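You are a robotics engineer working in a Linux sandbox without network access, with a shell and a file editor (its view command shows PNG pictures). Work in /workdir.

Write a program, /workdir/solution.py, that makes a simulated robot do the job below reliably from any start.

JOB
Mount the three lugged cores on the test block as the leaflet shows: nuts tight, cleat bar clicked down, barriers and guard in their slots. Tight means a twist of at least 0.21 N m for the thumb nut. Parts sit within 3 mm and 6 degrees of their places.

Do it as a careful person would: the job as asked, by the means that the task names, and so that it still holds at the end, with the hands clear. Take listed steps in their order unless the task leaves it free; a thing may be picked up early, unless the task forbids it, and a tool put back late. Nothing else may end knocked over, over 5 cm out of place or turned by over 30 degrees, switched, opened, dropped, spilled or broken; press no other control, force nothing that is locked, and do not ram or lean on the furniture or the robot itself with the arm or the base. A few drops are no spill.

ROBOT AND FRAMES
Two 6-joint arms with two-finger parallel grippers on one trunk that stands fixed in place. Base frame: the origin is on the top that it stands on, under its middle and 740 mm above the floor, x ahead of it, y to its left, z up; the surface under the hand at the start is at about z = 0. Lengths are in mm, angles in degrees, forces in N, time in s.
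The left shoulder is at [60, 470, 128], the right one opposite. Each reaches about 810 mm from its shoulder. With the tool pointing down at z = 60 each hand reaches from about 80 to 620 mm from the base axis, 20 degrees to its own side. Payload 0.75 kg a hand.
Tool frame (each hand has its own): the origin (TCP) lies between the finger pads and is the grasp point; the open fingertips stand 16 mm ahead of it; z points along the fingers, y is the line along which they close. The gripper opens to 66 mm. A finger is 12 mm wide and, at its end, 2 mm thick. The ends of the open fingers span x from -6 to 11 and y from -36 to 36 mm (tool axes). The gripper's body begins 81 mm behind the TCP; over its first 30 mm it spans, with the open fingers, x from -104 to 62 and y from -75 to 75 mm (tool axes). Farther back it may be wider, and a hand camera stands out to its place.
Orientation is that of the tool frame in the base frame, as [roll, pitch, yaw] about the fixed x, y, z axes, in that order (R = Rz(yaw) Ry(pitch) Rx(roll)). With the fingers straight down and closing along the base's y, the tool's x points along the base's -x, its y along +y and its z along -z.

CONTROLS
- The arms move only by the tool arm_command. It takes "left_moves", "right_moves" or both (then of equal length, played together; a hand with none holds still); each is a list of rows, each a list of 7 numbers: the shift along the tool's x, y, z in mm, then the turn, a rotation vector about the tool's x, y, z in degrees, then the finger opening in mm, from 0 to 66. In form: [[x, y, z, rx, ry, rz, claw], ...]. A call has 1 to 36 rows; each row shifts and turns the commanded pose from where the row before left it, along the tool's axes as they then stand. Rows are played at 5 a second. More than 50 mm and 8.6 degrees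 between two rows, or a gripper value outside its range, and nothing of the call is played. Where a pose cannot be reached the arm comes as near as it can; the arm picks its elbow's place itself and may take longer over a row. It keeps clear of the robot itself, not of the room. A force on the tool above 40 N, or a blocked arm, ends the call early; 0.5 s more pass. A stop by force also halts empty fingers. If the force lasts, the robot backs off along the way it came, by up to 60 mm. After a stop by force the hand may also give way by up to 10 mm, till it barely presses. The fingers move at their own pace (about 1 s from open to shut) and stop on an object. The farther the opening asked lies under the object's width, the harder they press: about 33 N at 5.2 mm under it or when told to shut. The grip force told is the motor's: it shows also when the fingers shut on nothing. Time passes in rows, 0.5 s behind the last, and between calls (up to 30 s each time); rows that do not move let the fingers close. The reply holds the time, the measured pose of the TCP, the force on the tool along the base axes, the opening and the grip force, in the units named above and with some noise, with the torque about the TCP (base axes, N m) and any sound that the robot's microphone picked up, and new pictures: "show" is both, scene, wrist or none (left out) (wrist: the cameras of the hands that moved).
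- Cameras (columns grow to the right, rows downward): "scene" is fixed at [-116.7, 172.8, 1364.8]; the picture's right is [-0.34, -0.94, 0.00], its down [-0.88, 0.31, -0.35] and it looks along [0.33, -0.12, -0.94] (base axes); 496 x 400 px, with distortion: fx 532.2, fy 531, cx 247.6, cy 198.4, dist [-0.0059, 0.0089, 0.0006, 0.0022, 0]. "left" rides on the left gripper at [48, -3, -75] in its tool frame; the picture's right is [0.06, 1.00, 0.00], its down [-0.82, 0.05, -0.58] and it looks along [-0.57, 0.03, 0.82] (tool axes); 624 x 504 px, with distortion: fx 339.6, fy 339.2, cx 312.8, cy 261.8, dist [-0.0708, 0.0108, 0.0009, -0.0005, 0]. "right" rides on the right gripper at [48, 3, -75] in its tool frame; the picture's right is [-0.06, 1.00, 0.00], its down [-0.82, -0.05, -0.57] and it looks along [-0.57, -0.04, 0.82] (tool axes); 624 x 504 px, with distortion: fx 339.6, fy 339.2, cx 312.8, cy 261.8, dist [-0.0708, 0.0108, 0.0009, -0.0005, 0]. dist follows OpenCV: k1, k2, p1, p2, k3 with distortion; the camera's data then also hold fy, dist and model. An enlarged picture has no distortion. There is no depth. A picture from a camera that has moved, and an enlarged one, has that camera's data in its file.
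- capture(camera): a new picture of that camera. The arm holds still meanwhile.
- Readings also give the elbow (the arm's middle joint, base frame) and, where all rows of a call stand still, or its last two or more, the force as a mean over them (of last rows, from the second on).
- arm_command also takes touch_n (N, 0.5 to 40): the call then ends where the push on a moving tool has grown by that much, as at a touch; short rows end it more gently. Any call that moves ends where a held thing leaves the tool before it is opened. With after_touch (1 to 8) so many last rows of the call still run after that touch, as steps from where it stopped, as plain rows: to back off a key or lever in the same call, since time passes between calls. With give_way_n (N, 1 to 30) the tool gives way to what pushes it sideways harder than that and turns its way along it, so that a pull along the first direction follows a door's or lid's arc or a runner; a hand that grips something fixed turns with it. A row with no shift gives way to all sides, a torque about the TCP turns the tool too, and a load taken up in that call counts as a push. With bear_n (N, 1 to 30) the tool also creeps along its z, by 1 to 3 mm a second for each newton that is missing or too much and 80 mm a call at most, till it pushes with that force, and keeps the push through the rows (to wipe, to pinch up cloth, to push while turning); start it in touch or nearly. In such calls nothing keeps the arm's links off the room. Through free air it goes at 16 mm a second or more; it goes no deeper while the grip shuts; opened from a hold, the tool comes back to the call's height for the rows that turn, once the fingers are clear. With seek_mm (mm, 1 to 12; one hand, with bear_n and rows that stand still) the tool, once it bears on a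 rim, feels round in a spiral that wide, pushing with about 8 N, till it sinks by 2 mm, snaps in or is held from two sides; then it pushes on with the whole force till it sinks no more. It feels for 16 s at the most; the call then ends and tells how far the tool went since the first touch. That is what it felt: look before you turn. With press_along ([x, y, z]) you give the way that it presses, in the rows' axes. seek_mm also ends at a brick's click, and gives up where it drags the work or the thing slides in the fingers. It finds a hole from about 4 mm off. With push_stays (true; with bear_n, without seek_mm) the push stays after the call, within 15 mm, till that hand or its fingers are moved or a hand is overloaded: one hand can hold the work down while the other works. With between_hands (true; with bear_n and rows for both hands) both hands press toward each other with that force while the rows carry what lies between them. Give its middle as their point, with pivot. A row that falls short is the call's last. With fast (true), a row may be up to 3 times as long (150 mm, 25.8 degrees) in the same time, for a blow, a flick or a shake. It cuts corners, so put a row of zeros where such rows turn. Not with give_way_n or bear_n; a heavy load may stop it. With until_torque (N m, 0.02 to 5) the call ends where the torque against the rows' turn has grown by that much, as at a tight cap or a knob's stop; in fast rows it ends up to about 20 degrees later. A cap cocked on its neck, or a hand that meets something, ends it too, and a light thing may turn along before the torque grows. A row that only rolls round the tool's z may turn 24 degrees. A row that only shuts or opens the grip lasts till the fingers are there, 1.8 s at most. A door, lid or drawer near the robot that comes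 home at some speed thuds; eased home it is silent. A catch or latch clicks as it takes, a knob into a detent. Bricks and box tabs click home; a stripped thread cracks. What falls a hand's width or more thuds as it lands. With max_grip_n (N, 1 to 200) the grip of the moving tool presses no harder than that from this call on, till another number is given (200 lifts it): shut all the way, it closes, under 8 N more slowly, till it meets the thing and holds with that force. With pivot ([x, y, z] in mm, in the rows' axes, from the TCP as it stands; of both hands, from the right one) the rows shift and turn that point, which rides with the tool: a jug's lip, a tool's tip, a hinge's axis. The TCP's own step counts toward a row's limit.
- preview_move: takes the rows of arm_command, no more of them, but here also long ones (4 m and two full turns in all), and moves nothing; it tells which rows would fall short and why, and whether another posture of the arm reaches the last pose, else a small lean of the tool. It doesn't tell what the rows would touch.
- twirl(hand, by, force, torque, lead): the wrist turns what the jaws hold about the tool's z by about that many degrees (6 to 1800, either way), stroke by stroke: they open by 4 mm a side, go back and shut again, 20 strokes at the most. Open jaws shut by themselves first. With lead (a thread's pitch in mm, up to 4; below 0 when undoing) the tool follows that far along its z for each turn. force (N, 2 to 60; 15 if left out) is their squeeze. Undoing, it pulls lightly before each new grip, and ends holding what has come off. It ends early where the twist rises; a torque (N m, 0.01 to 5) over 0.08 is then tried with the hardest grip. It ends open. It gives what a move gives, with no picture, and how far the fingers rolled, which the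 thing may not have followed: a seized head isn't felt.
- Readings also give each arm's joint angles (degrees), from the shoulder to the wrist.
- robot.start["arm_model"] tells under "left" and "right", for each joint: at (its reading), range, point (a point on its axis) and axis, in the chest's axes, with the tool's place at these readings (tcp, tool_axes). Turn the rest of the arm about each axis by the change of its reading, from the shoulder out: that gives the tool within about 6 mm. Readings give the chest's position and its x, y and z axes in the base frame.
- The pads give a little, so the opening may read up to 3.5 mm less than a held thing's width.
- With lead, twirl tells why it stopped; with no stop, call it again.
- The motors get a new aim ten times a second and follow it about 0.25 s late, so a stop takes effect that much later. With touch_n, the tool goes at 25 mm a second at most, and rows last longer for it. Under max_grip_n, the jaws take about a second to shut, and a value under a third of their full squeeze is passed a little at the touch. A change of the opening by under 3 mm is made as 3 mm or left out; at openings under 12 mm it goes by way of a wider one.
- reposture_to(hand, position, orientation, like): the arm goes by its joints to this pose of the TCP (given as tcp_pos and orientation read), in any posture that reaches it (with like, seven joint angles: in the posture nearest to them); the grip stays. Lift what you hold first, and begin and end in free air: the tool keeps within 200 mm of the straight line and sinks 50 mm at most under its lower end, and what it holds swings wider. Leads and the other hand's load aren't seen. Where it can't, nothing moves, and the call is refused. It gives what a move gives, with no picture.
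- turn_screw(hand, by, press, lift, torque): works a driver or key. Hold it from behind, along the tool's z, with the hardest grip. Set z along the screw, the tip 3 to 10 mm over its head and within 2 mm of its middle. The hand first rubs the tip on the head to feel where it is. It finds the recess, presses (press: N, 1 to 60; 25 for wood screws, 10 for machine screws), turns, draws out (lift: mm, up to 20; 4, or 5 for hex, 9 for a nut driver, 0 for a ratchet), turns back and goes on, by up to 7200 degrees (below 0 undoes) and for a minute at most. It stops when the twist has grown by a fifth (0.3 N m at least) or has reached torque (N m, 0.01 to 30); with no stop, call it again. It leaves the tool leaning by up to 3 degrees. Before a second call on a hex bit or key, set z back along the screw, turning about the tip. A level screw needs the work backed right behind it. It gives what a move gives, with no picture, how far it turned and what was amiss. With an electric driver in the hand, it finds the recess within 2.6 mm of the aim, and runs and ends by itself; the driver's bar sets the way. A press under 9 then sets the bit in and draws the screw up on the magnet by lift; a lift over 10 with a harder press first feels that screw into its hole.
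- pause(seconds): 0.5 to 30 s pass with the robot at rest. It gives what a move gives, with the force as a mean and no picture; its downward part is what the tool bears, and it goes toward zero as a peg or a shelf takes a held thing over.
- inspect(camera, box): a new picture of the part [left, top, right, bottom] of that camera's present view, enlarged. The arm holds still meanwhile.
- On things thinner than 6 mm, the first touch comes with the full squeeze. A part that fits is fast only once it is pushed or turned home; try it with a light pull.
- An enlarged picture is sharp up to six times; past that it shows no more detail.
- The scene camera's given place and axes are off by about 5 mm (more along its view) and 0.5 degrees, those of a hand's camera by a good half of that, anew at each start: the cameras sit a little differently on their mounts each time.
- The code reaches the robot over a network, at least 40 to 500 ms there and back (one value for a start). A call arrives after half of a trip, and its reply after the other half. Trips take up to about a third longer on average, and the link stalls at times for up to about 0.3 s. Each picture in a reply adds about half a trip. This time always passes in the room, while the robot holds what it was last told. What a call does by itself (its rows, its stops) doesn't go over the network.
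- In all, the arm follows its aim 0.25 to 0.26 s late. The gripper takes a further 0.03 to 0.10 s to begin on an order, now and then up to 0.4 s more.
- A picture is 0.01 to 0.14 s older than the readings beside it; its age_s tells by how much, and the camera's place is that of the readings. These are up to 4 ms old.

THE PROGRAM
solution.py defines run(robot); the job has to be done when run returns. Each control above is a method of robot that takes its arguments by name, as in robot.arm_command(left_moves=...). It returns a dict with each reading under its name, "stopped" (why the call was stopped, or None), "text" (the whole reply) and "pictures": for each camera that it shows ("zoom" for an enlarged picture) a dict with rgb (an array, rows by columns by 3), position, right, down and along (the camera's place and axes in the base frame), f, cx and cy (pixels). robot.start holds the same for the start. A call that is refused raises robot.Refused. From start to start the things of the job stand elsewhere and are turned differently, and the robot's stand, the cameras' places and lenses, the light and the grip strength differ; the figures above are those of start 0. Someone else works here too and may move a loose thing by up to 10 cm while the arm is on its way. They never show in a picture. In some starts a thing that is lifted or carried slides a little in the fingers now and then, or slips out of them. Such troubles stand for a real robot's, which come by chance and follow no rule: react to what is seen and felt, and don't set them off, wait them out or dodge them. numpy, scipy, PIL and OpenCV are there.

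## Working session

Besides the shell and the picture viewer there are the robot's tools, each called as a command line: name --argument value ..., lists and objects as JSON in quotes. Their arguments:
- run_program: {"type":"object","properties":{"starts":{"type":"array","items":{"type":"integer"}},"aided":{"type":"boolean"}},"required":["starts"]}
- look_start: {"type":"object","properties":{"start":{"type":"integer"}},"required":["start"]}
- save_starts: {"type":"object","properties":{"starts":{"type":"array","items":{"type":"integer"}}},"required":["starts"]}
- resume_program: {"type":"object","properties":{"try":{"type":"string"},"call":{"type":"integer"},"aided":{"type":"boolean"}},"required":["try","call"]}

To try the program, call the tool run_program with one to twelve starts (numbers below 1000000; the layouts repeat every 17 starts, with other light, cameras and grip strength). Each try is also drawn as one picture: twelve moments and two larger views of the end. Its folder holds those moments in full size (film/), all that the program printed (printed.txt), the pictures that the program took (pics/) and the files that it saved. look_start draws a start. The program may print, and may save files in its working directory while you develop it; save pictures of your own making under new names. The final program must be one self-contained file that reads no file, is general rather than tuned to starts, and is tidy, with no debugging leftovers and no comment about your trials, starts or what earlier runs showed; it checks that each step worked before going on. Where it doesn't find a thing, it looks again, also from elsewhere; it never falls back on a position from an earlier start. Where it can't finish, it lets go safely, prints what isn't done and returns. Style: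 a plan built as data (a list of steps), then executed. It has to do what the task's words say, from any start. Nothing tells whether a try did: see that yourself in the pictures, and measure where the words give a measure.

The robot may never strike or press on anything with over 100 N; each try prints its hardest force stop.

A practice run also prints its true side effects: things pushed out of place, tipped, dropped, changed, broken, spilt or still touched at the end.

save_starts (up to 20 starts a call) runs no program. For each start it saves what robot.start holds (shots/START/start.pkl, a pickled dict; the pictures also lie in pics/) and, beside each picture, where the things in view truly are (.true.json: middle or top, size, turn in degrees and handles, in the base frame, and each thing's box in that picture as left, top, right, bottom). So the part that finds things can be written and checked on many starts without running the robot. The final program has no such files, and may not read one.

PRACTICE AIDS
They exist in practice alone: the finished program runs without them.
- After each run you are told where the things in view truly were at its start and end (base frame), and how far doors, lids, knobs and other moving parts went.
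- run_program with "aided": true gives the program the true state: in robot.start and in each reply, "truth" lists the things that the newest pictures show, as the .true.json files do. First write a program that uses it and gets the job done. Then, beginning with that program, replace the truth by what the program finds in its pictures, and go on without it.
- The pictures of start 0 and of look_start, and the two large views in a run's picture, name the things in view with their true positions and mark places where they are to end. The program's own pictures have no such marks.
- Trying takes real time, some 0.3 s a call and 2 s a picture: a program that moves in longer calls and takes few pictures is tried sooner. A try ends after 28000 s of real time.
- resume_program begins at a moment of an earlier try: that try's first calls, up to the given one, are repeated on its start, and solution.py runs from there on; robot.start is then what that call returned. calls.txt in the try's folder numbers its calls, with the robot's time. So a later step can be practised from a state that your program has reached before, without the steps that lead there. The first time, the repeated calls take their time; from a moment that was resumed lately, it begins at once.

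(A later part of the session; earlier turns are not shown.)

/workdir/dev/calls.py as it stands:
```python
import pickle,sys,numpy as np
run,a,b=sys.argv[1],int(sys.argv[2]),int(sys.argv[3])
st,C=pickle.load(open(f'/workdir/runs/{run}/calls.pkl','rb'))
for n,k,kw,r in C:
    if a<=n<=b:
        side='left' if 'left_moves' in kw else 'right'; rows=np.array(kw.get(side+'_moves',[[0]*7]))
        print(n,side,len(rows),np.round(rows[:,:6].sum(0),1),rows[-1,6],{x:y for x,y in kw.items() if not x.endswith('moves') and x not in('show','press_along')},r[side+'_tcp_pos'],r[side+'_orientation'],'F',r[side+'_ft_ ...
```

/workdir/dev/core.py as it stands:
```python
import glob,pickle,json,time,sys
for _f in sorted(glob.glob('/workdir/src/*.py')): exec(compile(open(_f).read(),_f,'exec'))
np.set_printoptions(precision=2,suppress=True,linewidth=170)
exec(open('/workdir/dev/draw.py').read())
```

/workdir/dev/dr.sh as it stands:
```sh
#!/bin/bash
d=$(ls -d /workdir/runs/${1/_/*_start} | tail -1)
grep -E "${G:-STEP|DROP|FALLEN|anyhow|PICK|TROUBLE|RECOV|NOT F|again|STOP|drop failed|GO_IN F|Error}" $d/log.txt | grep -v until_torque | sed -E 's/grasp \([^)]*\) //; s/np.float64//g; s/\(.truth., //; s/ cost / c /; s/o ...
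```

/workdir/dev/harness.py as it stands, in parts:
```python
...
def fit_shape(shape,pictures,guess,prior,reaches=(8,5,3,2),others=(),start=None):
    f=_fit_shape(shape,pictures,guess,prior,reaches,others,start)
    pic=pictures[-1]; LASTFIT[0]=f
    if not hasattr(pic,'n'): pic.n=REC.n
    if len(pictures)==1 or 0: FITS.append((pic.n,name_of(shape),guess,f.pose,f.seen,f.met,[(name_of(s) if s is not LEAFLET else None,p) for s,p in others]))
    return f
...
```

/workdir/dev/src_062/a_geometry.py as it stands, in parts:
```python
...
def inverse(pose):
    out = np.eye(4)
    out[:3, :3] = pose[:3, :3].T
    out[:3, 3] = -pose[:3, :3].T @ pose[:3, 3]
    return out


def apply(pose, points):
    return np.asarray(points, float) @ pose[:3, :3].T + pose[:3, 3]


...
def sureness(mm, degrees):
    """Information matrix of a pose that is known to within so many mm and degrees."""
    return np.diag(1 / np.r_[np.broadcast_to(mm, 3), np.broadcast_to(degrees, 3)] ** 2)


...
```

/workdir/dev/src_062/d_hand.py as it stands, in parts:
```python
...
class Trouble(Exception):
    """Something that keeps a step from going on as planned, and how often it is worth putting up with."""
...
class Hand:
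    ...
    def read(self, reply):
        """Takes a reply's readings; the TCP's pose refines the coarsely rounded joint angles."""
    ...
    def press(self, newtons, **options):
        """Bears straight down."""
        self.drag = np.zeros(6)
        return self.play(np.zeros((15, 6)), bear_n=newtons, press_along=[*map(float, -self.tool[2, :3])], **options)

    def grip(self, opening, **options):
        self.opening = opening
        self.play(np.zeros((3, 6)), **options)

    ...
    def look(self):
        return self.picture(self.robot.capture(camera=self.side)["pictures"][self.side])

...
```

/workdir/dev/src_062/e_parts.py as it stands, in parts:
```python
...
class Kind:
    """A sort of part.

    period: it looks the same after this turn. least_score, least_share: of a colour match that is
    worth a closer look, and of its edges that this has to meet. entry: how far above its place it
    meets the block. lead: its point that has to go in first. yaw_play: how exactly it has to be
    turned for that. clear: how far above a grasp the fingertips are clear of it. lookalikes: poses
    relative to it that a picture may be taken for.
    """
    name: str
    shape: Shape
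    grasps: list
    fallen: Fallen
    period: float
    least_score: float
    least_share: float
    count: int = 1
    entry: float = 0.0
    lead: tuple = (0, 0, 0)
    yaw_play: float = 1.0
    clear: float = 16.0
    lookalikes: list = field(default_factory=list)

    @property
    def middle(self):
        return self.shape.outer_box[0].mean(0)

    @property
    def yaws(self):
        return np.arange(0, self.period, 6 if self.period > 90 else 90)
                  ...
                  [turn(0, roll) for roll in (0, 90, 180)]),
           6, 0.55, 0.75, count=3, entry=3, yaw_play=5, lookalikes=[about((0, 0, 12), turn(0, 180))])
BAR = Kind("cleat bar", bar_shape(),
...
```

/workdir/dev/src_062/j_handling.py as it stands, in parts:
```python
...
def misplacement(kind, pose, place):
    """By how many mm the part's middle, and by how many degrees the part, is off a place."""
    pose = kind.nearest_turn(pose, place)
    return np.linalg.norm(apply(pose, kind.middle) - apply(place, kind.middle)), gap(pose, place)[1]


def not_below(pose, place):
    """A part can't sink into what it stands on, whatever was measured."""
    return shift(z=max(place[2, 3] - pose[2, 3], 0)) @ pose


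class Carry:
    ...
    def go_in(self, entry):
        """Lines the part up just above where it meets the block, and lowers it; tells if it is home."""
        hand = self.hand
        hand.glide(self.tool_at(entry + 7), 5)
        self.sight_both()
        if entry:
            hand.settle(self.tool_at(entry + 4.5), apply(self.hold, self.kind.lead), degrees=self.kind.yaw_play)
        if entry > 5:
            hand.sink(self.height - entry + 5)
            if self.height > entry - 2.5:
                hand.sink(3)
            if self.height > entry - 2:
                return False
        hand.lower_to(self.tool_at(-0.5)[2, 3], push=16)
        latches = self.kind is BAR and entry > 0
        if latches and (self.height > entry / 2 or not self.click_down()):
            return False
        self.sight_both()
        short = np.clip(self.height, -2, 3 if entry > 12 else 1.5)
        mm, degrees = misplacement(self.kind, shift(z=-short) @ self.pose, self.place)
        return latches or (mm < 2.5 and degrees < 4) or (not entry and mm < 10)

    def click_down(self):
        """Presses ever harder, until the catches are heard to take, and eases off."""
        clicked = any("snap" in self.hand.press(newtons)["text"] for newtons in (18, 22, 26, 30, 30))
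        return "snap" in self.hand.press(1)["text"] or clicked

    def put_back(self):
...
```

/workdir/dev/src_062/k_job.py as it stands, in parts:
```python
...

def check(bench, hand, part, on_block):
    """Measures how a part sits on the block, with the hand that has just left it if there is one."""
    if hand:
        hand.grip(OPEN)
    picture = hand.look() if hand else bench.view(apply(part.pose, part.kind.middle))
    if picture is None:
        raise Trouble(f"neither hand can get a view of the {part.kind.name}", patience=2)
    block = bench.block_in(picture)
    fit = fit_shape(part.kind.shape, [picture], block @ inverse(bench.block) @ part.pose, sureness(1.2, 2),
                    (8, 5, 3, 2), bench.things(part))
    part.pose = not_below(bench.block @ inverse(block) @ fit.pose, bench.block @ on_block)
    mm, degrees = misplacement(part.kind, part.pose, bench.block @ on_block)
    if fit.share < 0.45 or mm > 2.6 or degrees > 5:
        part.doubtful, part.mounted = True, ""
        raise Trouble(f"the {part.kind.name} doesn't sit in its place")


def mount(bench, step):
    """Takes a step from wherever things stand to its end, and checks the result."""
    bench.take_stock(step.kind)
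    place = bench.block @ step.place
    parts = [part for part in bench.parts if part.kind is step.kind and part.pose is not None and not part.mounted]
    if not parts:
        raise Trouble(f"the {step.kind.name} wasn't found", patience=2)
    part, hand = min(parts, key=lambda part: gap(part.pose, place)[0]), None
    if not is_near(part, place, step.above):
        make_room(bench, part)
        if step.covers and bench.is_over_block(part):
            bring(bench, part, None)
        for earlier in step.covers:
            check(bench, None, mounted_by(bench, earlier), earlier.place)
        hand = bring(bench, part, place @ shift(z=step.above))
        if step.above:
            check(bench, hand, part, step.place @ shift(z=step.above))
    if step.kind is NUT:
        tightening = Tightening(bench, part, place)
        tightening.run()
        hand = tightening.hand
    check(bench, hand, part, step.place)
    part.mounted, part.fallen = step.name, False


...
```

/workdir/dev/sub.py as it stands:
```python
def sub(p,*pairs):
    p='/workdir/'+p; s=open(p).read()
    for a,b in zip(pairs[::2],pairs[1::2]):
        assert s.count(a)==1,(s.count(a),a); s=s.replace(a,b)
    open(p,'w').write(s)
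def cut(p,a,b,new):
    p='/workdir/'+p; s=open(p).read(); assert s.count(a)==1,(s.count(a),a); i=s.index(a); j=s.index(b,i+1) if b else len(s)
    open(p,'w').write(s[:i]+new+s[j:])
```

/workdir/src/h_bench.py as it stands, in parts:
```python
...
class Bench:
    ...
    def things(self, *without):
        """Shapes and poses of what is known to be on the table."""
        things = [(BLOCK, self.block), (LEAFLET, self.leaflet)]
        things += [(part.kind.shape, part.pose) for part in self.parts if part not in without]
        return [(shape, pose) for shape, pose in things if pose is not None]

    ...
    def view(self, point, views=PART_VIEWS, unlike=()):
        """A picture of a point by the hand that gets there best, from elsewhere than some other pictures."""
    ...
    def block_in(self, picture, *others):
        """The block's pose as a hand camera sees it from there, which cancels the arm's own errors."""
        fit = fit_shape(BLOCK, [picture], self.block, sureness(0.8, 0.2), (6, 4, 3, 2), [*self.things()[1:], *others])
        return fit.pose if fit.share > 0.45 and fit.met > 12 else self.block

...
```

```bash
cd /workdir; cat > /tmp/e.py <<'E'
exec(open('/workdir/dev/sub.py').read())
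sub('src/e_parts.py','''    turned for that. clear: how far above a grasp the fingertips are clear of it. lookalikes: poses
    relative to it that a picture may be taken for.
''','''    turned for that. play: how far off its place it may be let go. clear: how far above a grasp the
    fingertips are clear of it. lookalikes: poses relative to it that a picture may be taken for.
''','''    yaw_play: float = 1.0
''','''    yaw_play: float = 1.0
    play: float = 2.5
''','count=3, entry=3, yaw_play=5, lookalikes','count=3, entry=3, yaw_play=5, play=1.3, lookalikes')
sub('src/j_handling.py','(mm < 2.5 and degrees < 4)','(mm < self.kind.play and degrees < 4)')
E
python3 /tmp/e.py; W=170 N=45 dev/rg.sh 062_2020 515 580; echo; W=170 N=40 dev/rg.sh 062_2027 580 625
```

```text
[516 1444] PICK cleat bar right grasp (-4.2 0.0 31.6 0.0 146.0 0.0) cost 0.8 1.1 open 38 38 (564.7 -244.4 0.0 | 60.2 t0.0) -> (269.6 150.9 50.0 | 90.5 t0.0) 
[518 1450]  part (1.2 0.4 -2.4 0.1 0.3 -0.1) 74 93
[520 1452]  part (-0.5 0.3 0.1 -0.4 0.1 0.1) 74 99
[525 1460]  settled 4 el 89 (-0.3 -0.4 -0.6) (-0.2 0.7 0.6)
[527 1463]  lowered -0.8 True F [1.6, 0.0, 4.2]
[528 1464] TROUBLE in pick_up : the fingers didn't close on the cleat bar
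[530 1469] STEP cleat bar clicked down
[534 1478] spot cleat bar (564.5 -243.4 -2.4 | 60.2 t0.4) -> (563.7 -244.0 -2.3 | 60.0 t0.7) [(167, 181), (167, 182), (103, 176), (166, 180), (130, 181), (37, 186), (166,
[534 1478] PICK cleat bar right grasp (-5.4 0.0 31.1 0.0 140.0 0.0) cost 0.9 1.0 open 38 38 (563.7 -244.0 0.0 | 60.0 t0.0) -> (269.6 150.9 50.0 | 90.5 t0.0) 
[536 1483]  part (0.9 1.0 -2.4 -0.1 0.4 -0.1) 70 83
[538 1485]  part (0.1 0.2 0.0 -0.1 0.1 0.0) 73 97
[541 1490]  settled 2 el 94 (-0.5 -0.1 -1.1) (-0.2 0.2 0.9)
[542 1492]  lowered 0.4 True F [3.2, -0.2, 4.2]
[546 1497]  hold (0.1 0.4 -0.3 0.7 0.3 -0.4) 63 81 w 14.8
[548 1503]  hold (2.1 0.2 2.0 0.1 0.3 0.1) 29 81 slid 64 82 w 14.8
[548 1503]    block (0.1 -0.5 -0.1 0.1 0.1 -0.0) 81 92 part off (0.0 1.2 52.3 0.4 0.1 0.4)
[550 1506]  hold (2.1 0.2 2.0 0.1 0.3 0.1) 63 81 w 14.8
[550 1506]    block (-0.1 -0.2 -0.4 0.2 0.1 -0.1) 67 72 part off (-1.4 0.0 26.2 0.2 0.1 0.0)
[552 1508]  hold (2.1 0.2 2.0 0.1 0.3 0.1) 66 81 w 14.8
[552 1508]    block (-0.3 -0.3 -0.3 0.2 0.1 -0.1) 70 73 part off (-0.3 -0.3 20.7 0.1 -0.0 0.0)
[554 1512]  settled 2 el 63 (-0.3 -0.2 -0.4) (-0.3 0.4 0.4)
[557 1516]  lowered 2.1 True F [4.5, 5.8, 10.5]
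[558 1519]  pressed 18 (269.1 146.3 84.9 | 89.3 t137.8) [-1.2, -10.9, 18.6]
[559 1523]  pressed 22 (269.1 146.4 84.7 | 89.1 t137.3) [-2.3, -14.0, 23.2]
[560 1526]   arm_command right  {'bear_n': 26} 15  heard: snap F [-5.2, -19.4, 28.2] T [-0.24, 0.16, 0.11] w 15.2
[560 1526]  pressed 26 (268.7 147.8 81.5 | 88.3 t136.2) [-5.2, -19.4, 28.2]
[561 1530]  pressed 1 (268.9 148.2 81.4 | 89.1 t138.1) [-3.0, -8.9, 4.0]
[562 1530]  hold (1.6 0.3 1.7 -0.4 1.1 0.2) 43 74 slid 56 78 w 14.8
[562 1530]    block (0.5 -0.8 0.3 0.0 -0.0 -0.0) 65 75 part off (3.5 0.3 -2.2 0.1 -0.8 -0.3)
[562 1530]  GO_IN True (3.5 0.3 -2.2 0.1 -0.8 -0.3) F [-3.0, -8.9, 4.0]
[566 1538]  CHECK cleat bar (-2.3 0.0 0.0 -0.1 -0.2 -0.0) 58 89
[566 1538] STEP barrier between red and yellow
[568 1544] PICK barrier left grasp (0.0 5.9 46.9 112.2 -112.2 26.9) cost 0.9 1.9 open 26 12 (381.8 -47.6 10.5 | 68.4 t0.3) -> (374.3 189.2 12.0 | -89.5 t0.0) 
[571 1554]  part (0.3 -0.0 0.4 -0.0 -0.4 -0.0) 50 58
[573 1555]  part (-0.4 0.2 0.5 -0.0 -0.4 -0.1) 55 58
[577 1562]  settled 3 el 59 (-0.2 -0.3 -0.7) (0.4 -0.3 0.3)
[578 1565]  lowered -0.5 True F [0.8, -3.0, 4.6]

[580 1568]  settled 2 el 92 (0.2 0.2 -0.9) (0.2 0.2 0.4)
[582 1572]  lowered -1.0 True F [1.5, 0.4, 3.4]
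[589 1588]    block (-0.0 -0.3 0.2 -0.1 -0.1 0.0) 135 147 part off (-0.6 0.2 52.3 -0.0 0.5 0.2)
[591 1590]    block (0.1 0.0 0.4 -0.1 -0.1 0.1) 115 119 part off (-0.0 0.4 31.2 -0.1 0.0 0.3)
[594 1600]  ASIDE bias (-0.0 0.4 -0.8 0.2 0.0 -0.0) 48 51 block (-0.1 -0.0 -0.1 0.0 0.0 -0.1) 205 235 pic 593
[596 1601]    block (-0.1 -0.3 0.2 -0.1 -0.0 0.0) 113 118 part off (1.2 1.0 22.0 0.0 -0.4 -0.0)
[599 1606]  settled 3 el 52 (0.4 -0.1 -0.5) (-0.2 -0.2 0.1)
[602 1610]  lowered 3.1 True F [2.5, 7.1, 11.9]
[603 1610]    block (0.2 -0.1 -0.1 -0.0 0.0 0.1) 98 107 part off (1.1 -0.6 2.8 -0.3 -0.0 0.0)
[603 1610]  GO_IN True (1.1 -0.6 2.8 -0.3 -0.0 0.0) F [2.5, 7.1, 11.9]
[607 1616] TROUBLE in check : the barrier doesn't sit in its place
[607 1616] STEP barrier between red and yellow
[612 1631] spot barrier (373.5 40.1 14.7 | 90.3 t1.2) -> (372.1 40.3 13.1 | 89.9 t1.0) [(49, 57)]
[614 1633]  CHECK barrier (-1.2 -0.4 0.3 -1.1 0.6 -0.4) 51 56
[614 1633] STEP barrier between yellow and blue
[616 1638] PICK barrier right grasp (0.0 3.0 49.0 -127.3 127.3 0.0) cost 0.1 1.6 open 26 12 (308.6 -254.3 11.9 | -99.8 t0.1) -> (373.1 -36.4 12.0 | -89.6 t0.0) 
[618 1642]  part (1.5 -0.1 -0.4 0.2 -0.7 -0.2) 54 55
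[620 1644]  part (0.1 0.2 0.1 0.1 -0.9 0.1) 55 55
[623 1649]  settled 2 el 117 (-0.5 -0.2 -1.0) (0.4 -0.0 -0.1)
[625 1653]  lowered -1.4 True F [1.4, 0.5, 4.6]
```

```bash
cd /workdir; python3 dev/calls.py 062_start2020 525 530 | cut -c1-190;  python3 dev/calls.py 062_start2020 541 545 | cut -c1-190; python3 dev/calls.py 062_start2027 599 606 | cut -c1-190; grep -h "CHECK cleat" runs/059*/log.txt runs/062*/log.txt | cut -d']' -f2 | cut -c17-70 | sort | awk '{printf "%s | ", $0} NR%2==0{print ""}'; cd dev; python3 show.py 062_2020 566 n=1 s=2 && echo ok
```

```text
525 right 5 [-0.4 -0.2  0.4  0.   0.   0. ] 38.0 {} [554.7, -249.3, 41.6] [174.7, 32.1, -125.1] F [7.9, 1.7, 1.5] T [-0.04, 0.11, 0.02] w 37.8 
526 right 5 [10.6 -0.4 14.7  0.   0.   0. ] 38.0 {} [554.5, -248.4, 30.1] [175.2, 32.7, -124.9] F [3.2, 0.7, 3.1] T [-0.02, 0.13, 0.05] w 37.8 
527 right 2 [1.1 0.  1.5 0.  0.  0. ] 38.0 {} [554.6, -248.5, 28.5] [175.2, 32.7, -125.0] F [1.6, 0.0, 4.2] T [-0.05, 0.17, -0.01] w 37.8 
528 right 3 [0. 0. 0. 0. 0. 0.] 0.0 {} [553.6, -248.5, 27.3] [174.8, 32.5, -125.1] F [-0.2, -0.4, 4.5] T [-0.1, -0.08, -0.04] w 21.1 
529 right 3 [0. 0. 0. 0. 0. 0.] 38.0 {} [553.4, -248.6, 26.6] [175.1, 32.6, -124.8] F [3.6, 0.5, 3.4] T [-0.04, 0.12, 0.01] w 37.8 
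530 right 11 [-43.8   1.  -58.8   1.2  -1.4  -1. ] 38.0 {} [553.5, -248.3, 81.3] [175.2, 32.6, -124.5] F [-1.3, -1.1, -6.4] T [0.03, -0.14, 0.0] w 37.8 
541 right 5 [ 0.9 -1.1 -0.6  0.   0.   0. ] 38.0 {} [552.8, -247.2, 41.7] [173.5, 39.2, -126.1] F [3.3, -0.4, 3.2] T [0.01, 0.15, 0.04] w 37.8 
542 right 5 [ 7.4 -0.9  8.7  0.   0.   0. ] 38.0 {} [552.0, -246.7, 30.4] [173.6, 39.3, -125.9] F [3.2, -0.2, 4.2] T [-0.01, 0.13, 0.04] w 37.8 
543 right 3 [0. 0. 0. 0. 0. 0.] 0.0 {} [552.0, -245.5, 30.2] [173.5, 39.6, -125.7] F [0.9, 0.2, 5.4] T [-0.27, 0.05, -0.05] w 14.8 
544 right 5 [-24.5  -1.1 -23.2   1.   -1.3  -1.2] 0.0 {} [550.0, -246.4, 44.4] [173.7, 39.0, -125.1] F [0.7, 0.3, -6.8] T [0.03, -0.12, -0.03] w 14.8 
545 right 8 [-23.8   3.  -30.2   0.1   0.3   0. ] 0.0 {} [549.9, -247.9, 81.4] [173.8, 38.6, -125.6] F [0.1, -1.6, -8.1] T [0.02, -0.12, -0.01] w 14.8 
599 right 5 [ 0.2 -0.6 -0.2  0.   0.   0. ] 0.0 {} [369.5, 31.2, 74.9] [179.8, -25.7, -2.8] F [1.9, 2.8, 3.7] T [-0.1, 0.13, 0.02] w 2.9 
600 right 4 [-4.6  0.2  9.2  0.   0.   0. ] 0.0 {} [368.4, 31.8, 66.9] [179.8, -25.8, -2.7] F [0.5, 0.9, 4.0] T [-0.19, 0.1, 0.08] w 2.9 
601 right 4 [-4.3  0.1  8.7  0.   0.   0. ] 0.0 {} [369.2, 31.5, 59.8] [180.0, -26.2, -2.8] F [2.0, 6.1, 8.0] T [-0.27, 0.43, 0.03] w 2.9 
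602 right 3 [-1.5  0.   2.9  0.   0.   0. ] 0.0 {} [369.4, 31.7, 59.6] [-179.9, -26.4, -2.8] F [2.5, 7.1, 11.9] T [-0.36, 0.34, -0.01] w 2.9 
604 right 3 [0. 0. 0. 0. 0. 0.] 12.0 {} [368.5, 31.9, 52.8] [179.7, -26.0, -2.6] F [-0.1, 0.4, 4.6] T [-0.17, -0.03, 0.01] w 11.8 
605 right 11 [ 35.   -5.  -68.9   2.3   0.6   0.7] 12.0 {} [368.5, 32.8, 107.6] [180.0, -25.8, -3.0] F [1.2, 2.3, -4.5] T [0.12, -0.1, -0.09] w 11.8 
606 right 3 [0. 0. 0. 0. 0. 0.] 66.0 {} [367.9, 33.2, 111.1] [-179.6, -25.8, -3.1] F [-0.8, -3.6, -4.1] T [0.12, 0.03, 0.01] w 66.0 
r (-0.0 0.0 0.0 -0.1 0.1 -0.2) 85 124 | r (-0.0 0.0 0.3 -0.0 -0.0 -0.1) 98 123 | 
r (-0.0 0.0 0.3 -0.0 0.0 -0.0) 92 120 | r (-0.0 0.0 0.4 0.0 -0.1 -0.0) 83 115 | 
r (-0.0 0.1 0.1 -0.0 -0.0 -0.2) 91 124 | r (-0.1 -0.0 0.0 -0.0 0.0 -0.2) 84 114 | 
r (-0.2 -0.0 0.0 -0.1 0.1 -0.0) 74 109 | r (-0.3 0.0 0.0 -0.2 0.1 0.0) 73 113 | 
r (-2.3 0.0 0.0 -0.1 -0.2 -0.0) 58 89 | r (0.0 -0.0 0.2 -0.1 0.0 0.1) 86 125 | 
r (0.0 -0.0 0.3 -0.1 0.0 -0.0) 89 120 | r (0.0 -0.1 0.4 -0.1 -0.0 -0.2) 86 122 | 
r (0.0 0.0 0.0 -0.0 0.1 0.3) 89 124 | r (0.0 0.0 0.1 0.1 0.1 0.3) 83 123 | 
r (0.0 0.0 0.1 0.2 0.1 0.0) 97 122 | r (0.0 0.0 0.3 0.0 0.0 0.2) 92 124 | 
r (0.0 0.0 0.3 0.1 -0.0 0.0) 91 124 | r (0.0 0.0 0.6 0.0 -0.1 -0.3) 96 122 | 
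r (0.0 0.1 0.0 0.2 0.1 -0.0) 87 124 | r (0.1 -0.1 0.3 -0.3 0.0 -0.2) 88 121 | 
r (0.1 0.0 0.3 0.2 -0.0 0.0) 90 123 | r (0.1 0.0 0.4 0.0 -0.0 -0.0) 89 122 | 
r (0.1 0.0 0.4 0.0 -0.0 -0.2) 99 126 | ok
```

```bash
cd /workdir; cat > /tmp/e.py <<'E'
exec(open('/workdir/dev/sub.py').read())
cut('src/k_job.py','def check(','def mount(','''def sits_well(bench, picture, part, on_block):
    """Measures how a part sits on the block, and tells if that is its place."""
    block = bench.block_in(picture)
    fit = fit_shape(part.kind.shape, [picture], block @ inverse(bench.block) @ part.pose, sureness(1.2, 2),
                    (8, 5, 3, 2), bench.things(part))
    if fit.share < 0.45:
        return False
    part.pose = not_below(bench.block @ inverse(block) @ fit.pose, bench.block @ on_block)
    mm, degrees = misplacement(part.kind, part.pose, bench.block @ on_block)
    return mm < 2.6 and degrees < 5


def check(bench, hand, part, on_block):
    """Looks at a part, with the hand that has just left it if there is one, and in doubt from elsewhere."""
    middle, pictures = apply(part.pose, part.kind.middle), []
    if hand:
        hand.grip(OPEN)
    while len(pictures) < 2:
        pictures.append(hand.look() if hand and not pictures else bench.view(middle, unlike=pictures))
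        if pictures[-1] is None:
            raise Trouble(f"neither hand can get a view of the {part.kind.name}", patience=2)
        if sits_well(bench, pictures[-1], part, on_block):
            return
    part.doubtful, part.mounted = True, ""
    raise Trouble(f"the {part.kind.name} doesn't sit in its place")


''')
sub('src/j_handling.py','''        latches = self.kind is BAR and entry > 0
        if latches and (self.height > entry / 2 or not self.click_down()):
            return False
''','''        if self.kind is BAR and entry:
            return self.height < entry / 2 and self.click_down()
''','return latches or (mm <','return (mm <',
'''        """Presses ever harder, until the catches are heard to take, and eases off."""
        clicked = any("snap" in self.hand.press(newtons)["text"] for newtons in (18, 22, 26, 30, 30))
        return "snap" in self.hand.press(1)["text"] or clicked
''','''        """Presses ever harder, until the catches are heard to take the part into its place, and eases off."""
        clicked = any("snap" in self.hand.press(newtons)["text"] for newtons in (18, 22, 26, 30, 30))
        if "snap" in self.hand.press(1)["text"] or clicked:
            self.bias = self.bias @ inverse(self.pose) @ self.place
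            return True
        return False
''')
E
python3 /tmp/e.py; grep -n "check\|click" dev/harness.py | cut -c1-260; G="STEP|DROP|FALLEN|PICK|TROUBLE|STOP|spot" W=150 N=40 dev/dr.sh 062_2019 30 200;  G="STEP|DROP|FALLEN|PICK|TROUBLE|STOP|spot" W=150 N=40 dev/dr.sh 062_2019 360 530
```

```text
1:"""dev harness: logs, overlays, checkpoints"""
121:wrap_fn('check',lambda r,b,h,part,ob: log(' CHECK',part.kind.name,TW(between(b.block@ob,part.kind.nearest_turn(part.pose,b.block@ob))),FITS[-1][5],FITS[-1][4]))
30 STEP red core on its stud
34 spot guard (482 405 0 | 132 t0.0) -> (480 409 0 | 132 t0.2) [(139, 139), (139, 139), (75, 134), (139, 139), (139, 139), (26, 136), (15, 139)]
37 spot holder (380 -238 0 | 88 t0.0) -> (377 -240 -0 | 84 t0.4) [(106, 127), (169, 203), (106, 127), (31, 129), (169, 203), (30, 201), (69, 127), (61
39 spot barrier (374 -270 11 | 84 t0.4) -> (374 -269 11 | 84 t0.4) [(44, 55)]
41 spot barrier (380 -210 11 | 84 t0.4) -> (380 -210 11 | 84 t0.3) [(42, 55)]
44 spot cleat bar (338 118 0 | -2 t0.0) -> None [(48, 109), (17, 90), (16, 94), (52, 109), (49, 107), (24, 103), (48, 109)]
46 spot red core (261 453 0 | 61 t0.0) -> (256 457 -0 | 61 t0.1) [(75, 119), (106, 119), (62, 112), (44, 112), (51, 119), (106, 119), (106, 119), (75,
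48 spot yellow core (394 173 0 | -107 t0.0) -> (394 176 -0 | -105 t0.2) [(112, 112), (112, 112), (65, 65), (41, 112), (39, 98), (112, 112), (112, 112)
50 spot blue core (490 36 0 | -13 t0.0) -> (492 36 -0 | -12 t0.0) [(106, 117), (106, 117), (68, 72), (24, 95), (38, 55), (106, 117), (106, 117), (71, 
52 spot thumb nut (276 180 0 | 2 t0.0) -> (271 177 1 | 2 t0.1) [(66, 66), (65, 66), (65, 66), (65, 66), (66, 66), (66, 66)]
54 spot thumb nut (308 0 0 | 2 t0.0) -> None [(14, 46), (14, 46), (14, 46), (15, 46), (15, 46), (15, 46)]
56 spot thumb nut (381 9 0 | -1 t0.0) -> None [(1, 18), (6, 11), (5, 8), (6, 11), (7, 12), (0, 7)]
59 spot thumb nut (380 -65 0 | -1 t0.0) -> None [(1, 21), (1, 14), (0, 13), (1, 22), (1, 12), (1, 25)]
62 spot thumb nut (381 84 0 | -1 t0.0) -> None [(2, 19), (6, 10), (1, 15), (8, 12), (6, 11), (1, 12)]
64 spot thumb nut (333 186 0 | -2 t0.0) -> None [(10, 54), (5, 58), (10, 54), (11, 58), (5, 48), (7, 58)]
69 spot cleat bar (536 -328 0 | 139 t0.0) -> (537 -332 -0 | 140 t0.1) [(166, 166), (166, 166), (91, 152), (121, 163), (126, 172), (166, 166), (166, 16
71 spot thumb nut (264 -256 0 | -1 t0.0) -> (262 -268 1 | -3 t0.2) [(6, 66), (66, 66), (39, 66), (66, 66), (66, 66), (66, 66)]
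73 spot thumb nut (308 0 0 | -1 t0.0) -> None [(15, 46), (15, 46), (15, 46), (15, 46), (16, 48), (11, 46)]
75 spot thumb nut (380 -8 0 | -1 t0.0) -> None [(4, 20), (5, 14), (0, 16), (5, 10), (1, 6), (2, 17)]
77 spot thumb nut (380 -86 0 | -1 t0.0) -> None [(4, 19), (4, 12), (0, 15), (2, 19), (0, 7), (0, 18)]
80 spot thumb nut (380 70 0 | -1 t0.0) -> None [(4, 9), (4, 9), (0, 12), (4, 9), (5, 9), (0, 11)]
82 spot thumb nut (340 188 0 | -2 t0.0) -> None [(12, 54), (8, 58), (4, 59), (11, 53), (8, 58), (5, 48), (8, 58)]
84 spot thumb nut (388 176 0 | -2 t0.0) -> None [(11, 58), (11, 56), (12, 53), (11, 57), (11, 58), (8, 58)]
90 spot thumb nut (376 64 0 | -1 t0.0) -> None [(6, 6), (5, 5), (0, 12), (6, 6), (6, 6), (0, 11)]
92 spot thumb nut (388 180 0 | -2 t0.0) -> None [(11, 57), (12, 57), (9, 58), (11, 57), (11, 52), (8, 58)]
94 spot thumb nut (354 188 0 | -2 t0.0) -> None [(9, 58), (11, 58), (10, 57), (13, 58), (12, 59), (10, 58), (10, 60)]
98 spot thumb nut (488 436 0 | 4 t0.0) -> None [(0, 0), (0, 0), (0, 0), (0, 0), (0, 0), (0, 0), (0, 0)]
100 spot thumb nut (386 57 0 | 2 t0.0) -> None [(2, 34), (4, 13), (0, 13), (4, 9), (2, 15), (0, 12)]
102 spot thumb nut (392 178 0 | -2 t0.0) -> None [(11, 57), (11, 57), (14, 53), (11, 58), (6, 52), (12, 58)]
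105 spot thumb nut (385 -24 0 | 4 t0.0) -> None [(1, 32), (6, 14), (0, 16), (6, 15), (2, 8), (6, 14)]
108 spot thumb nut (330 196 0 | -2 t0.0) -> None [(11, 60), (7, 58), (10, 60), (8, 59), (9, 58), (10, 66)]
113 spot thumb nut (306 -1 0 | -1 t0.0) -> None [(13, 46), (14, 47), (8, 46), (13, 46), (13, 46), (13, 47)]
117 spot thumb nut (306 1 0 | -2 t0.0) -> None [(13, 47), (13, 46), (7, 46), (14, 46), (12, 46), (10, 46)]
119 spot thumb nut (382 -69 0 | -1 t0.0) -> None [(0, 23), (1, 7), (0, 10), (0, 15), (0, 14), (0, 17)]
122 spot thumb nut (384 89 0 | 4 t0.0) -> None [(4, 27), (3, 9), (4, 11), (2, 18), (0, 9), (1, 8)]
124 spot thumb nut (330 189 0 | -2 t0.0) -> None [(10, 58), (8, 58), (12, 56), (9, 58), (4, 48), (3, 57)]
128 spot thumb nut (306 0 0 | 0 t0.0) -> None [(16, 46), (16, 46), (7, 46), (16, 46), (16, 46), (16, 46)]
130 spot thumb nut (376 69 0 | -1 t0.0) -> None [(4, 8), (4, 8), (0, 12), (4, 4), (6, 10), (0, 10)]
132 spot thumb nut (392 176 0 | -2 t0.0) -> None [(11, 58), (12, 56), (7, 58), (12, 57), (11, 54), (8, 58)]
134 spot thumb nut (337 190 0 | -1 t0.0) -> None [(12, 58), (9, 58), (10, 52), (9, 58), (5, 47), (9, 57)]
367 STEP thumb nut tight on the yellow core
371 PICK thumb nut right c 0 0 (262 -268 0 | 45 t0.0) -> (373 -0 43 | 17 t0.0) 
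520 STEP thumb nut tight on the blue core
524 PICK thumb nut right c 0 0 (200 -398 0 | 6 t0.0) -> (373 -75 43 | 161 t0.0) 
```

```bash
cd /workdir; G="STEP|DROP|FALLEN|PICK|TROUBLE|STOP|spot" W=150 N=40 dev/dr.sh 062_2025 30 200; n=$(grep -n "STEP guard" runs/062_start2029/log.txt | head -1 | cut -d: -f1); tail -n +$n runs/062_start2029/log.txt | cut -c1-160 | head -50
```

```text
30 STEP red core on its stud
34 spot guard (588 389 0 | 39 t0.0) -> None [(33, 141), (39, 135), (31, 142), (42, 135), (39, 135), (27, 136), (39, 135)]
37 spot holder (340 -216 0 | 87 t0.0) -> (342 -219 -0 | 87 t0.2) [(86, 132), (186, 203), (86, 132), (34, 118), (186, 203), (31, 233), (59, 132), (62, 
39 spot barrier (341 -249 11 | 87 t0.2) -> (341 -248 11 | 87 t0.1) [(52, 55)]
41 spot barrier (344 -189 11 | 87 t0.2) -> (344 -189 10 | 87 t0.0) [(47, 55)]
43 spot cleat bar (440 -233 0 | 95 t0.0) -> (441 -231 -0 | 94 t0.3) [(160, 160), (160, 160), (95, 176), (119, 164), (118, 157), (160, 160), (160, 160)
46 spot red core (334 441 0 | -110 t0.0) -> (331 445 -1 | -109 t0.2) [(112, 112), (112, 112), (65, 73), (46, 112), (41, 111), (112, 112), (112, 112), 
48 spot yellow core (129 156 0 | -88 t0.0) -> (126 156 -0 | -88 t0.4) [(106, 118), (106, 118), (65, 73), (42, 101), (44, 76), (106, 118), (106, 118), 
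50 spot blue core (380 254 0 | -90 t0.0) -> (374 257 -1 | -89 t0.1) [(116, 116), (116, 116), (70, 114), (40, 110), (39, 114), (116, 116), (116, 116), 
53 spot thumb nut (228 -317 0 | -2 t0.0) -> None [(48, 66), (48, 66), (11, 67), (42, 66), (11, 66)]
55 spot thumb nut (300 -317 0 | -2 t0.0) -> (299 -315 -0 | -2 t0.0) [(51, 67), (51, 67), (51, 67), (51, 67), (10, 66)]
58 spot thumb nut (304 50 0 | 4 t0.0) -> None [(13, 46), (14, 46), (14, 46), (14, 46), (14, 46), (14, 46)]
60 spot thumb nut (124 156 0 | 2 t0.0) -> None [(5, 58), (6, 58), (8, 57), (7, 57), (8, 57), (7, 58), (5, 58)]
62 spot thumb nut (68 154 0 | 2 t0.0) -> None [(6, 52), (17, 63), (9, 64), (9, 63), (14, 63), (8, 51), (9, 68)]
67 spot thumb nut (313 -120 0 | -1 t0.0) -> None [(49, 66), (49, 66), (10, 67), (49, 66), (49, 66)]
70 spot thumb nut (300 50 0 | -2 t0.0) -> None [(15, 46), (13, 46), (7, 46), (15, 46), (13, 46), (15, 46)]
72 spot thumb nut (376 42 0 | -1 t0.0) -> None [(2, 12), (1, 11), (0, 16), (3, 14), (1, 29), (1, 6)]
75 spot thumb nut (376 -36 0 | -1 t0.0) -> None [(3, 19), (5, 12), (2, 17), (3, 21), (0, 5), (6, 27)]
78 spot thumb nut (376 122 0 | -1 t0.0) -> None [(6, 11), (5, 13), (1, 17), (4, 14), (3, 13), (0, 3)]
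80 spot thumb nut (124 160 0 | -1 t0.0) -> None [(9, 57), (6, 57), (6, 57), (6, 56), (10, 58), (7, 59)]
84 spot guard (644 360 0 | 43 t0.0) -> (649 361 -1 | 42 t0.3) [(111, 118), (111, 118), (47, 114), (111, 118), (111, 118), (111, 118), (111, 118)]
88 spot thumb nut (369 110 0 | -2 t0.0) -> None [(5, 26), (0, 0), (2, 29), (5, 35), (4, 28), (3, 5)]
90 spot thumb nut (376 33 0 | -1 t0.0) -> None [(1, 34), (4, 10), (0, 12), (4, 9), (4, 10), (0, 11)]
94 spot thumb nut (64 160 0 | -2 t0.0) -> None [(20, 64), (21, 63), (9, 65), (9, 56), (7, 49), (7, 50), (16, 66)]
96 spot thumb nut (120 161 0 | 2 t0.0) -> None [(6, 57), (5, 58), (9, 58), (6, 58), (6, 58), (2, 49), (8, 58)]
98 spot thumb nut (382 113 0 | 2 t0.0) -> None [(2, 27), (5, 18), (2, 18), (1, 11), (6, 14), (1, 15)]
100 spot thumb nut (382 36 0 | -2 t0.0) -> None [(3, 41), (8, 12), (1, 15), (8, 12), (8, 12), (0, 12)]
104 spot thumb nut (302 53 0 | -2 t0.0) -> None [(15, 46), (16, 46), (16, 46), (16, 46), (16, 46), (15, 46)]
106 spot thumb nut (376 117 0 | -1 t0.0) -> None [(2, 18), (4, 16), (4, 17), (2, 15), (4, 27), (2, 17)]
108 spot thumb nut (68 158 0 | -1 t0.0) -> None [(18, 64), (19, 66), (9, 69), (11, 63), (11, 63), (9, 50), (13, 67)]
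110 spot thumb nut (118 160 0 | -1 t0.0) -> None [(6, 57), (6, 58), (5, 58), (6, 57), (8, 57), (8, 59), (6, 60)]
116 spot thumb nut (301 50 0 | -2 t0.0) -> None [(14, 46), (14, 46), (7, 46), (14, 46), (14, 46), (15, 46)]
118 spot thumb nut (378 141 0 | -1 t0.0) -> None [(8, 27), (5, 13), (6, 28), (2, 29), (0, 18), (2, 33)]
120 spot thumb nut (125 152 0 | -2 t0.0) -> None [(6, 58), (7, 57), (9, 57), (8, 57), (8, 58), (6, 60)]
122 spot thumb nut (64 152 0 | 2 t0.0) -> None [(9, 51), (17, 64), (6, 67), (10, 56), (8, 63), (8, 51), (9, 67)]
126 spot thumb nut (300 52 0 | -2 t0.0) -> None [(13, 46), (14, 45), (7, 46), (14, 45), (10, 46), (14, 45)]
128 spot thumb nut (368 121 0 | -1 t0.0) -> None [(2, 6), (3, 3), (1, 11), (0, 19), (5, 11), (0, 10)]
130 spot thumb nut (368 42 0 | -1 t0.0) -> None [(0, 17), (0, 0), (0, 21), (1, 20), (0, 27), (0, 5)]
139 spot thumb nut (314 -116 0 | -2 t0.0) -> None [(46, 66), (7, 66), (12, 67), (9, 66), (44, 66)]
141 spot thumb nut (382 0 0 | -2 t0.0) -> None [(5, 23), (7, 7), (2, 11), (7, 7), (8, 8), (7, 7)]
[618 1678] STEP guard in its slots
[622 1689]  CHECK barrier (-0.8 -0.6 0.0 -0.2 0.5 -0.3) 49 55
[624 1692]  CHECK barrier (-0.3 -0.8 0.1 -0.2 0.7 0.2) 49 55
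[624 1692] PICK guard left grasp (-4.8 0.0 92.4 0.0 140.0 0.0) cost 0.9 1.0 open 38 38 (486.1 113.5 0.0 | -83.8 t0.0) -> (370.9 -97.7 12.0 | -89.5 t0.0) 
[627 1702]  part (-0.3 -1.3 1.0 -0.3 -0.2 -0.1) 89 89
[629 1704]  part (-0.1 0.4 -0.6 -0.4 -0.2 -0.0) 120 120
[633 1711]  settled 3 el 84 (-0.1 0.6 -1.3) (0.1 0.5 -0.5)
[635 1715]  lowered -1.7 True F [2.2, -1.0, 3.8]
[639 1721]  hold (-0.8 -0.4 -1.2 0.4 -0.0 -0.1) 72 72 w 15.4
[641 1726]  hold (-0.8 -0.4 -1.2 0.4 -0.0 -0.1) 73 73 w 15.4
[641 1726]    block (0.2 0.5 -0.1 -0.0 0.0 0.0) 0 0 part off (2.0 -3.3 53.8 -0.0 0.4 -0.5)
[643 1729]  hold (-0.8 -0.4 -1.2 0.4 -0.0 -0.1) 71 72 w 15.4
[643 1729]    block (0.0 0.0 0.0 0.0 0.0 0.0) 0 0 part off (-2.6 3.9 30.4 -0.0 -0.0 0.8)
[646 1741]  ASIDE bias (-0.6 0.0 -1.4 0.0 0.2 0.0) 81 81 block (-0.6 0.5 0.1 -0.1 0.2 -0.0) 216 242 pic 645
[648 1743]  hold (-0.8 -0.4 -1.2 0.4 -0.0 -0.1) 71 72 w 15.4
[648 1743]    block (0.0 0.0 0.0 0.0 0.0 0.0) 0 0 part off (0.6 0.5 23.0 0.2 -0.2 0.0)
[653 1752]  settled 5 el 58 (0.0 -0.4 1.2) (-0.1 0.4 -0.2)
[655 1756]  lowered 10.6 False F [1.4, 2.9, 16.3]
[656 1756]  hold (-1.0 -0.3 -1.2 0.6 1.0 -0.3) 72 73 w 15.4
[656 1756]    block (0.0 0.0 0.0 0.0 0.0 0.0) 0 0 part off (0.1 0.2 10.2 -0.3 0.2 -0.1)
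[656 1756]  GO_IN False (0.1 0.2 10.2 -0.3 0.2 -0.1) F [1.4, 2.9, 16.3]
[659 1760]  hold (-1.0 -0.3 -1.2 0.6 1.0 -0.3) 73 73 w 15.4
[659 1760]    block (0.0 0.0 0.0 0.0 0.0 0.0) 0 0 part off (1.3 -2.2 27.4 -0.2 0.1 -0.6)
[662 1772]  ASIDE bias (-0.2 0.1 1.2 0.1 -0.1 -0.0) 79 79 block (-0.1 0.4 0.4 -0.2 0.2 0.0) 217 243 pic 661
[664 1774]  hold (-1.0 -0.3 -1.2 0.6 1.0 -0.3) 72 73 w 15.4
[664 1774]    block (0.0 0.0 0.0 0.0 0.0 0.0) 0 0 part off (-0.6 0.2 21.4 0.2 -0.3 0.2)
[666 1778]  settled 2 el 60 (-0.1 0.5 -0.8) (0.1 0.3 -0.3)
[668 1781]  GO_IN False (0.4 -0.2 12.7 -0.4 -0.3 -0.1) F [4.0, -2.6, 11.1]
[671 1784]  hold (-1.0 -0.3 -1.2 0.6 1.0 -0.3) 73 73 w 15.4
[671 1784]    block (0.0 0.0 0.0 0.0 0.0 0.0) 0 0 part off (-1.1 3.0 30.9 0.2 0.3 0.3)
[674 1796]  ASIDE bias (0.8 0.2 0.5 0.2 0.1 -0.0) 82 82 block (-0.5 0.5 0.5 -0.1 0.2 0.0) 228 254 pic 673
[676 1797]  hold (-1.0 -0.3 -1.2 0.6 1.0 -0.3) 72 73 w 15.4
[676 1797]    block (0.0 0.0 0.0 0.0 0.0 0.0) 0 0 part off (1.0 -2.6 17.2 -0.3 0.1 -0.3)
[683 1811]  settled 7 el 60 (-0.3 0.0 -0.6) (0.1 0.2 0.2)
[687 1816]  lowered 1.0 True F [4.1, -4.2, 9.1]
[688 1816]  hold (-1.0 -0.3 -1.2 0.6 1.0 -0.3) 73 74 w 15.4
[688 1816]    block (0.0 0.0 0.0 0.0 0.0 0.0) 0 0 part off (0.2 0.1 0.5 -0.2 -0.5 -0.2)
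[688 1816]  GO_IN True (0.2 0.1 0.5 -0.2 -0.5 -0.2) F [4.1, -4.2, 9.1]
[692 1824]  CHECK guard (0.8 -0.0 0.0 -0.3 -0.1 -0.1) 84 84
[693 1829] FINISHED
```

```bash
cd /workdir; G="STEP|DROP|FALLEN|PICK|TROUBLE|STOP|spot" W=150 N=40 dev/dr.sh 062_2025 142 420 | grep -v "None \[(.\{0,2\}, "; grep -n "part (\|hold (" runs/062_start2025/log.txt | sed -n 16,36p | cut -c1-110; cat dev/show.py | head -40; cd dev; python3 show.py 062_2025 53 67 139 n=3 s=8 crop=265,140,365,230 && echo ok
```

```text
145 spot thumb nut (226 -317 0 | -1 t0.0) -> (228 -317 -0 | -1 t0.1) [(64, 66), (64, 66), (65, 66), (65, 66), (65, 66), (64, 66)]
147 spot thumb nut (314 -116 0 | -1 t0.0) -> (313 -118 0 | -1 t0.1) [(65, 66), (63, 66), (64, 66), (64, 66), (64, 66), (64, 66)]
147 PICK red core left c 0 0 (331 445 0 | -109 t0.0) -> (306 126 32 | -90 t0.0) 
180 STEP yellow core on its stud
197 FALLEN thumb nut (580 320 16.0) -> None False [])
203 FALLEN thumb nut (647 290 16.0) -> None False [])
203 PICK yellow core left c 0 0 (126 156 0 | -88 t0.0) -> (305 51 32 | -90 t0.0) 
233 STEP blue core on its stud
245 FALLEN thumb nut (580 318 16.0) -> None False [])
251 FALLEN thumb nut (647 290 16.0) -> None False [])
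251 PICK blue core left c 0 0 (374 257 0 | -89 t0.0) -> (305 -23 32 | -90 t0.0) 
262   arm_command left [372.8, 257.6, 41.7]  7 STOP 7 (left hand): the held thing left the tool
262 TROUBLE in play : the blue core slipped out of the fingers
264 STEP blue core on its stud
278 FALLEN thumb nut (241 52 16.0) -> None False [])
284 FALLEN thumb nut (581 318 16.0) -> None False [])
290 FALLEN thumb nut (646 289 16.0) -> None False [])
303 FALLEN blue core (343 255 16.0) -> (375 257 0 | -90 t1.6) False [])
303 PICK blue core left c 0 0 (375 257 0 | -90 t0.0) -> (305 -23 32 | -90 t0.0) 
341 STEP thumb nut tight on the red core
353 FALLEN thumb nut (648 290 16.0) -> None False [])
360 FALLEN thumb nut (609 346 16.0) -> None False [])
366 FALLEN thumb nut (657 388 16.0) -> None False [])
380 spot thumb nut (312 -118 0 | 0 t0.0) -> (314 -118 -0 | 0 t0.0) [(63, 66), (63, 66), (63, 66), (63, 66), (63, 66), (63, 66)]
383 PICK thumb nut left c 1 0 (314 -118 0 | 90 t0.0) -> (369 126 43 | 11 t0.0) 
111:[255 638]  part (-0.1 0.2 0.3 -0.2 0.0 0.0) 88 90
126:[305 788]  part (0.4 0.1 -0.8 -0.0 0.1 0.1) 84 86
127:[307 790]  part (-0.1 -0.2 0.6 0.2 -0.0 -0.1) 82 87
130:[316 805]  hold (1.9 0.1 -2.1 0.1 0.0 -0.7) 61 75 w 17.0
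131:[318 811]  hold (2.9 0.1 -1.1 -0.4 -3.4 -0.3) 63 76 w 17.0
133:[320 813]  hold (2.9 0.1 -1.1 -0.4 -3.4 -0.3) 59 76 w 17.0
135:[322 815]  hold (2.9 0.1 -1.1 -0.4 -3.4 -0.3) 59 76 w 17.0
139:[337 840]  hold (2.9 0.1 -1.1 -0.4 -3.4 -0.3) 49 65 w 17.0
155:[385 993]  part (-0.2 1.3 0.8 -0.1 0.1 0.0) 56 66
156:[387 995]  part (-0.3 0.0 0.0 -0.1 0.2 -1.3) 58 66
159:[397 1012]  hold (0.4 0.0 -0.1 -0.1 0.5 -0.3) 41 52 w 26.0
160:[399 1017]  hold (-0.3 0.0 0.1 -0.3 0.8 -0.4) 41 52 w 26.0
162:[401 1020]  hold (-0.3 0.0 0.1 -0.3 0.8 -0.4) 42 52 w 26.0
164:[403 1022]  hold (-0.3 0.0 0.1 -0.3 0.8 -0.4) 42 52 w 26.0
168:[410 1033]  hold (-0.3 0.0 0.1 -0.3 0.8 -0.4) 42 52 w 26.0
182:[486 1338]  part (0.1 0.7 0.6 0.0 0.0 -0.0) 56 66
183:[488 1340]  part (-0.1 -0.2 -0.5 0.1 0.1 -1.2) 58 66
186:[497 1355]  hold (0.6 0.2 -3.2 -0.7 -0.3 0.3) 43 52 w 26.0
187:[500 1368]  hold (0.6 0.2 -3.2 -0.7 -0.3 0.3) 43 51 w 26.0
189:[502 1371]  hold (0.6 0.2 -3.2 -0.7 -0.3 0.3) 41 52 w 26.0
191:[504 1373]  hold (0.6 0.2 -3.2 -0.7 -0.3 0.3) 42 52 w 26.0
from core import *
SH={k.name:k.shape for k in KINDS}; SH['block']=BLOCK; SH.update({k.name+'*':k.fallen.shape for k in KINDS if k.fallen})
def load(run,n):
    d=pickle.load(open(f'{run}/p/{n}.pkl','rb')); p=Picture({**d['data'],'rgb':cv2.imdecode(d['jpg'],1)},d['table']); p.pose=d['pose']; p.hidden=cv2.imdecode(d['hidden'],0); p.d=d; return p
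def rundir(r): return sorted(glob.glob(f'/workdir/runs/{r}'.replace('_','*_start')))[-1] if '_' in r else r
if __name__=='__main__':
    # show.py 014_0 52 54 ... [raw] [crop=x0,y0,x1,y1] [n=3]
    import os; os.system('rm -f /workdir/v/a.png'); ims=[]; opt=dict(a.split('=') for a in sys.argv if '=' in a)
    for a in sys.argv[1:]:
        if '=' in a: continue
        if '_' in a: run=rundir(a); F=pickle.load(open(run+'/fits.pkl','rb')); continue
        p=load(run,int(a)); best={}
        for f in F:
            if f[0]==int(a) and f[1] in SH and (f[1] not in best or f[5]>=best[f[1]][5]): best[f[1]]=f
        s=float(opt.get('s',1)); im=draw(p,[] if 'raw' in opt else [(SH[f[1]],f[3],[(SH[o],T) for o,T in f[6] if o in SH]) for f in best.values()],s,gain=float(opt.get('gain',1.2)))
        if 'crop' in opt: x0,y0,x1,y1=[int(int(v)*s) for v in opt['crop'].split(',')]; im=im[y0:y1,x0:x1].copy()
        cv2.putText(im,a+' '+' '.join(f'{f[5]}/{f[4]}' for f in best.values()),(4,16),0,.5,(0,255,255),1); ims.append(im)
    n=int(opt.get('n',min(3,len(ims)))); z=float(opt.get('z',1)); sheet(ims,n,(int(ims[0].shape[1]*z),int(ims[0].shape[0]*z)))
ok
```

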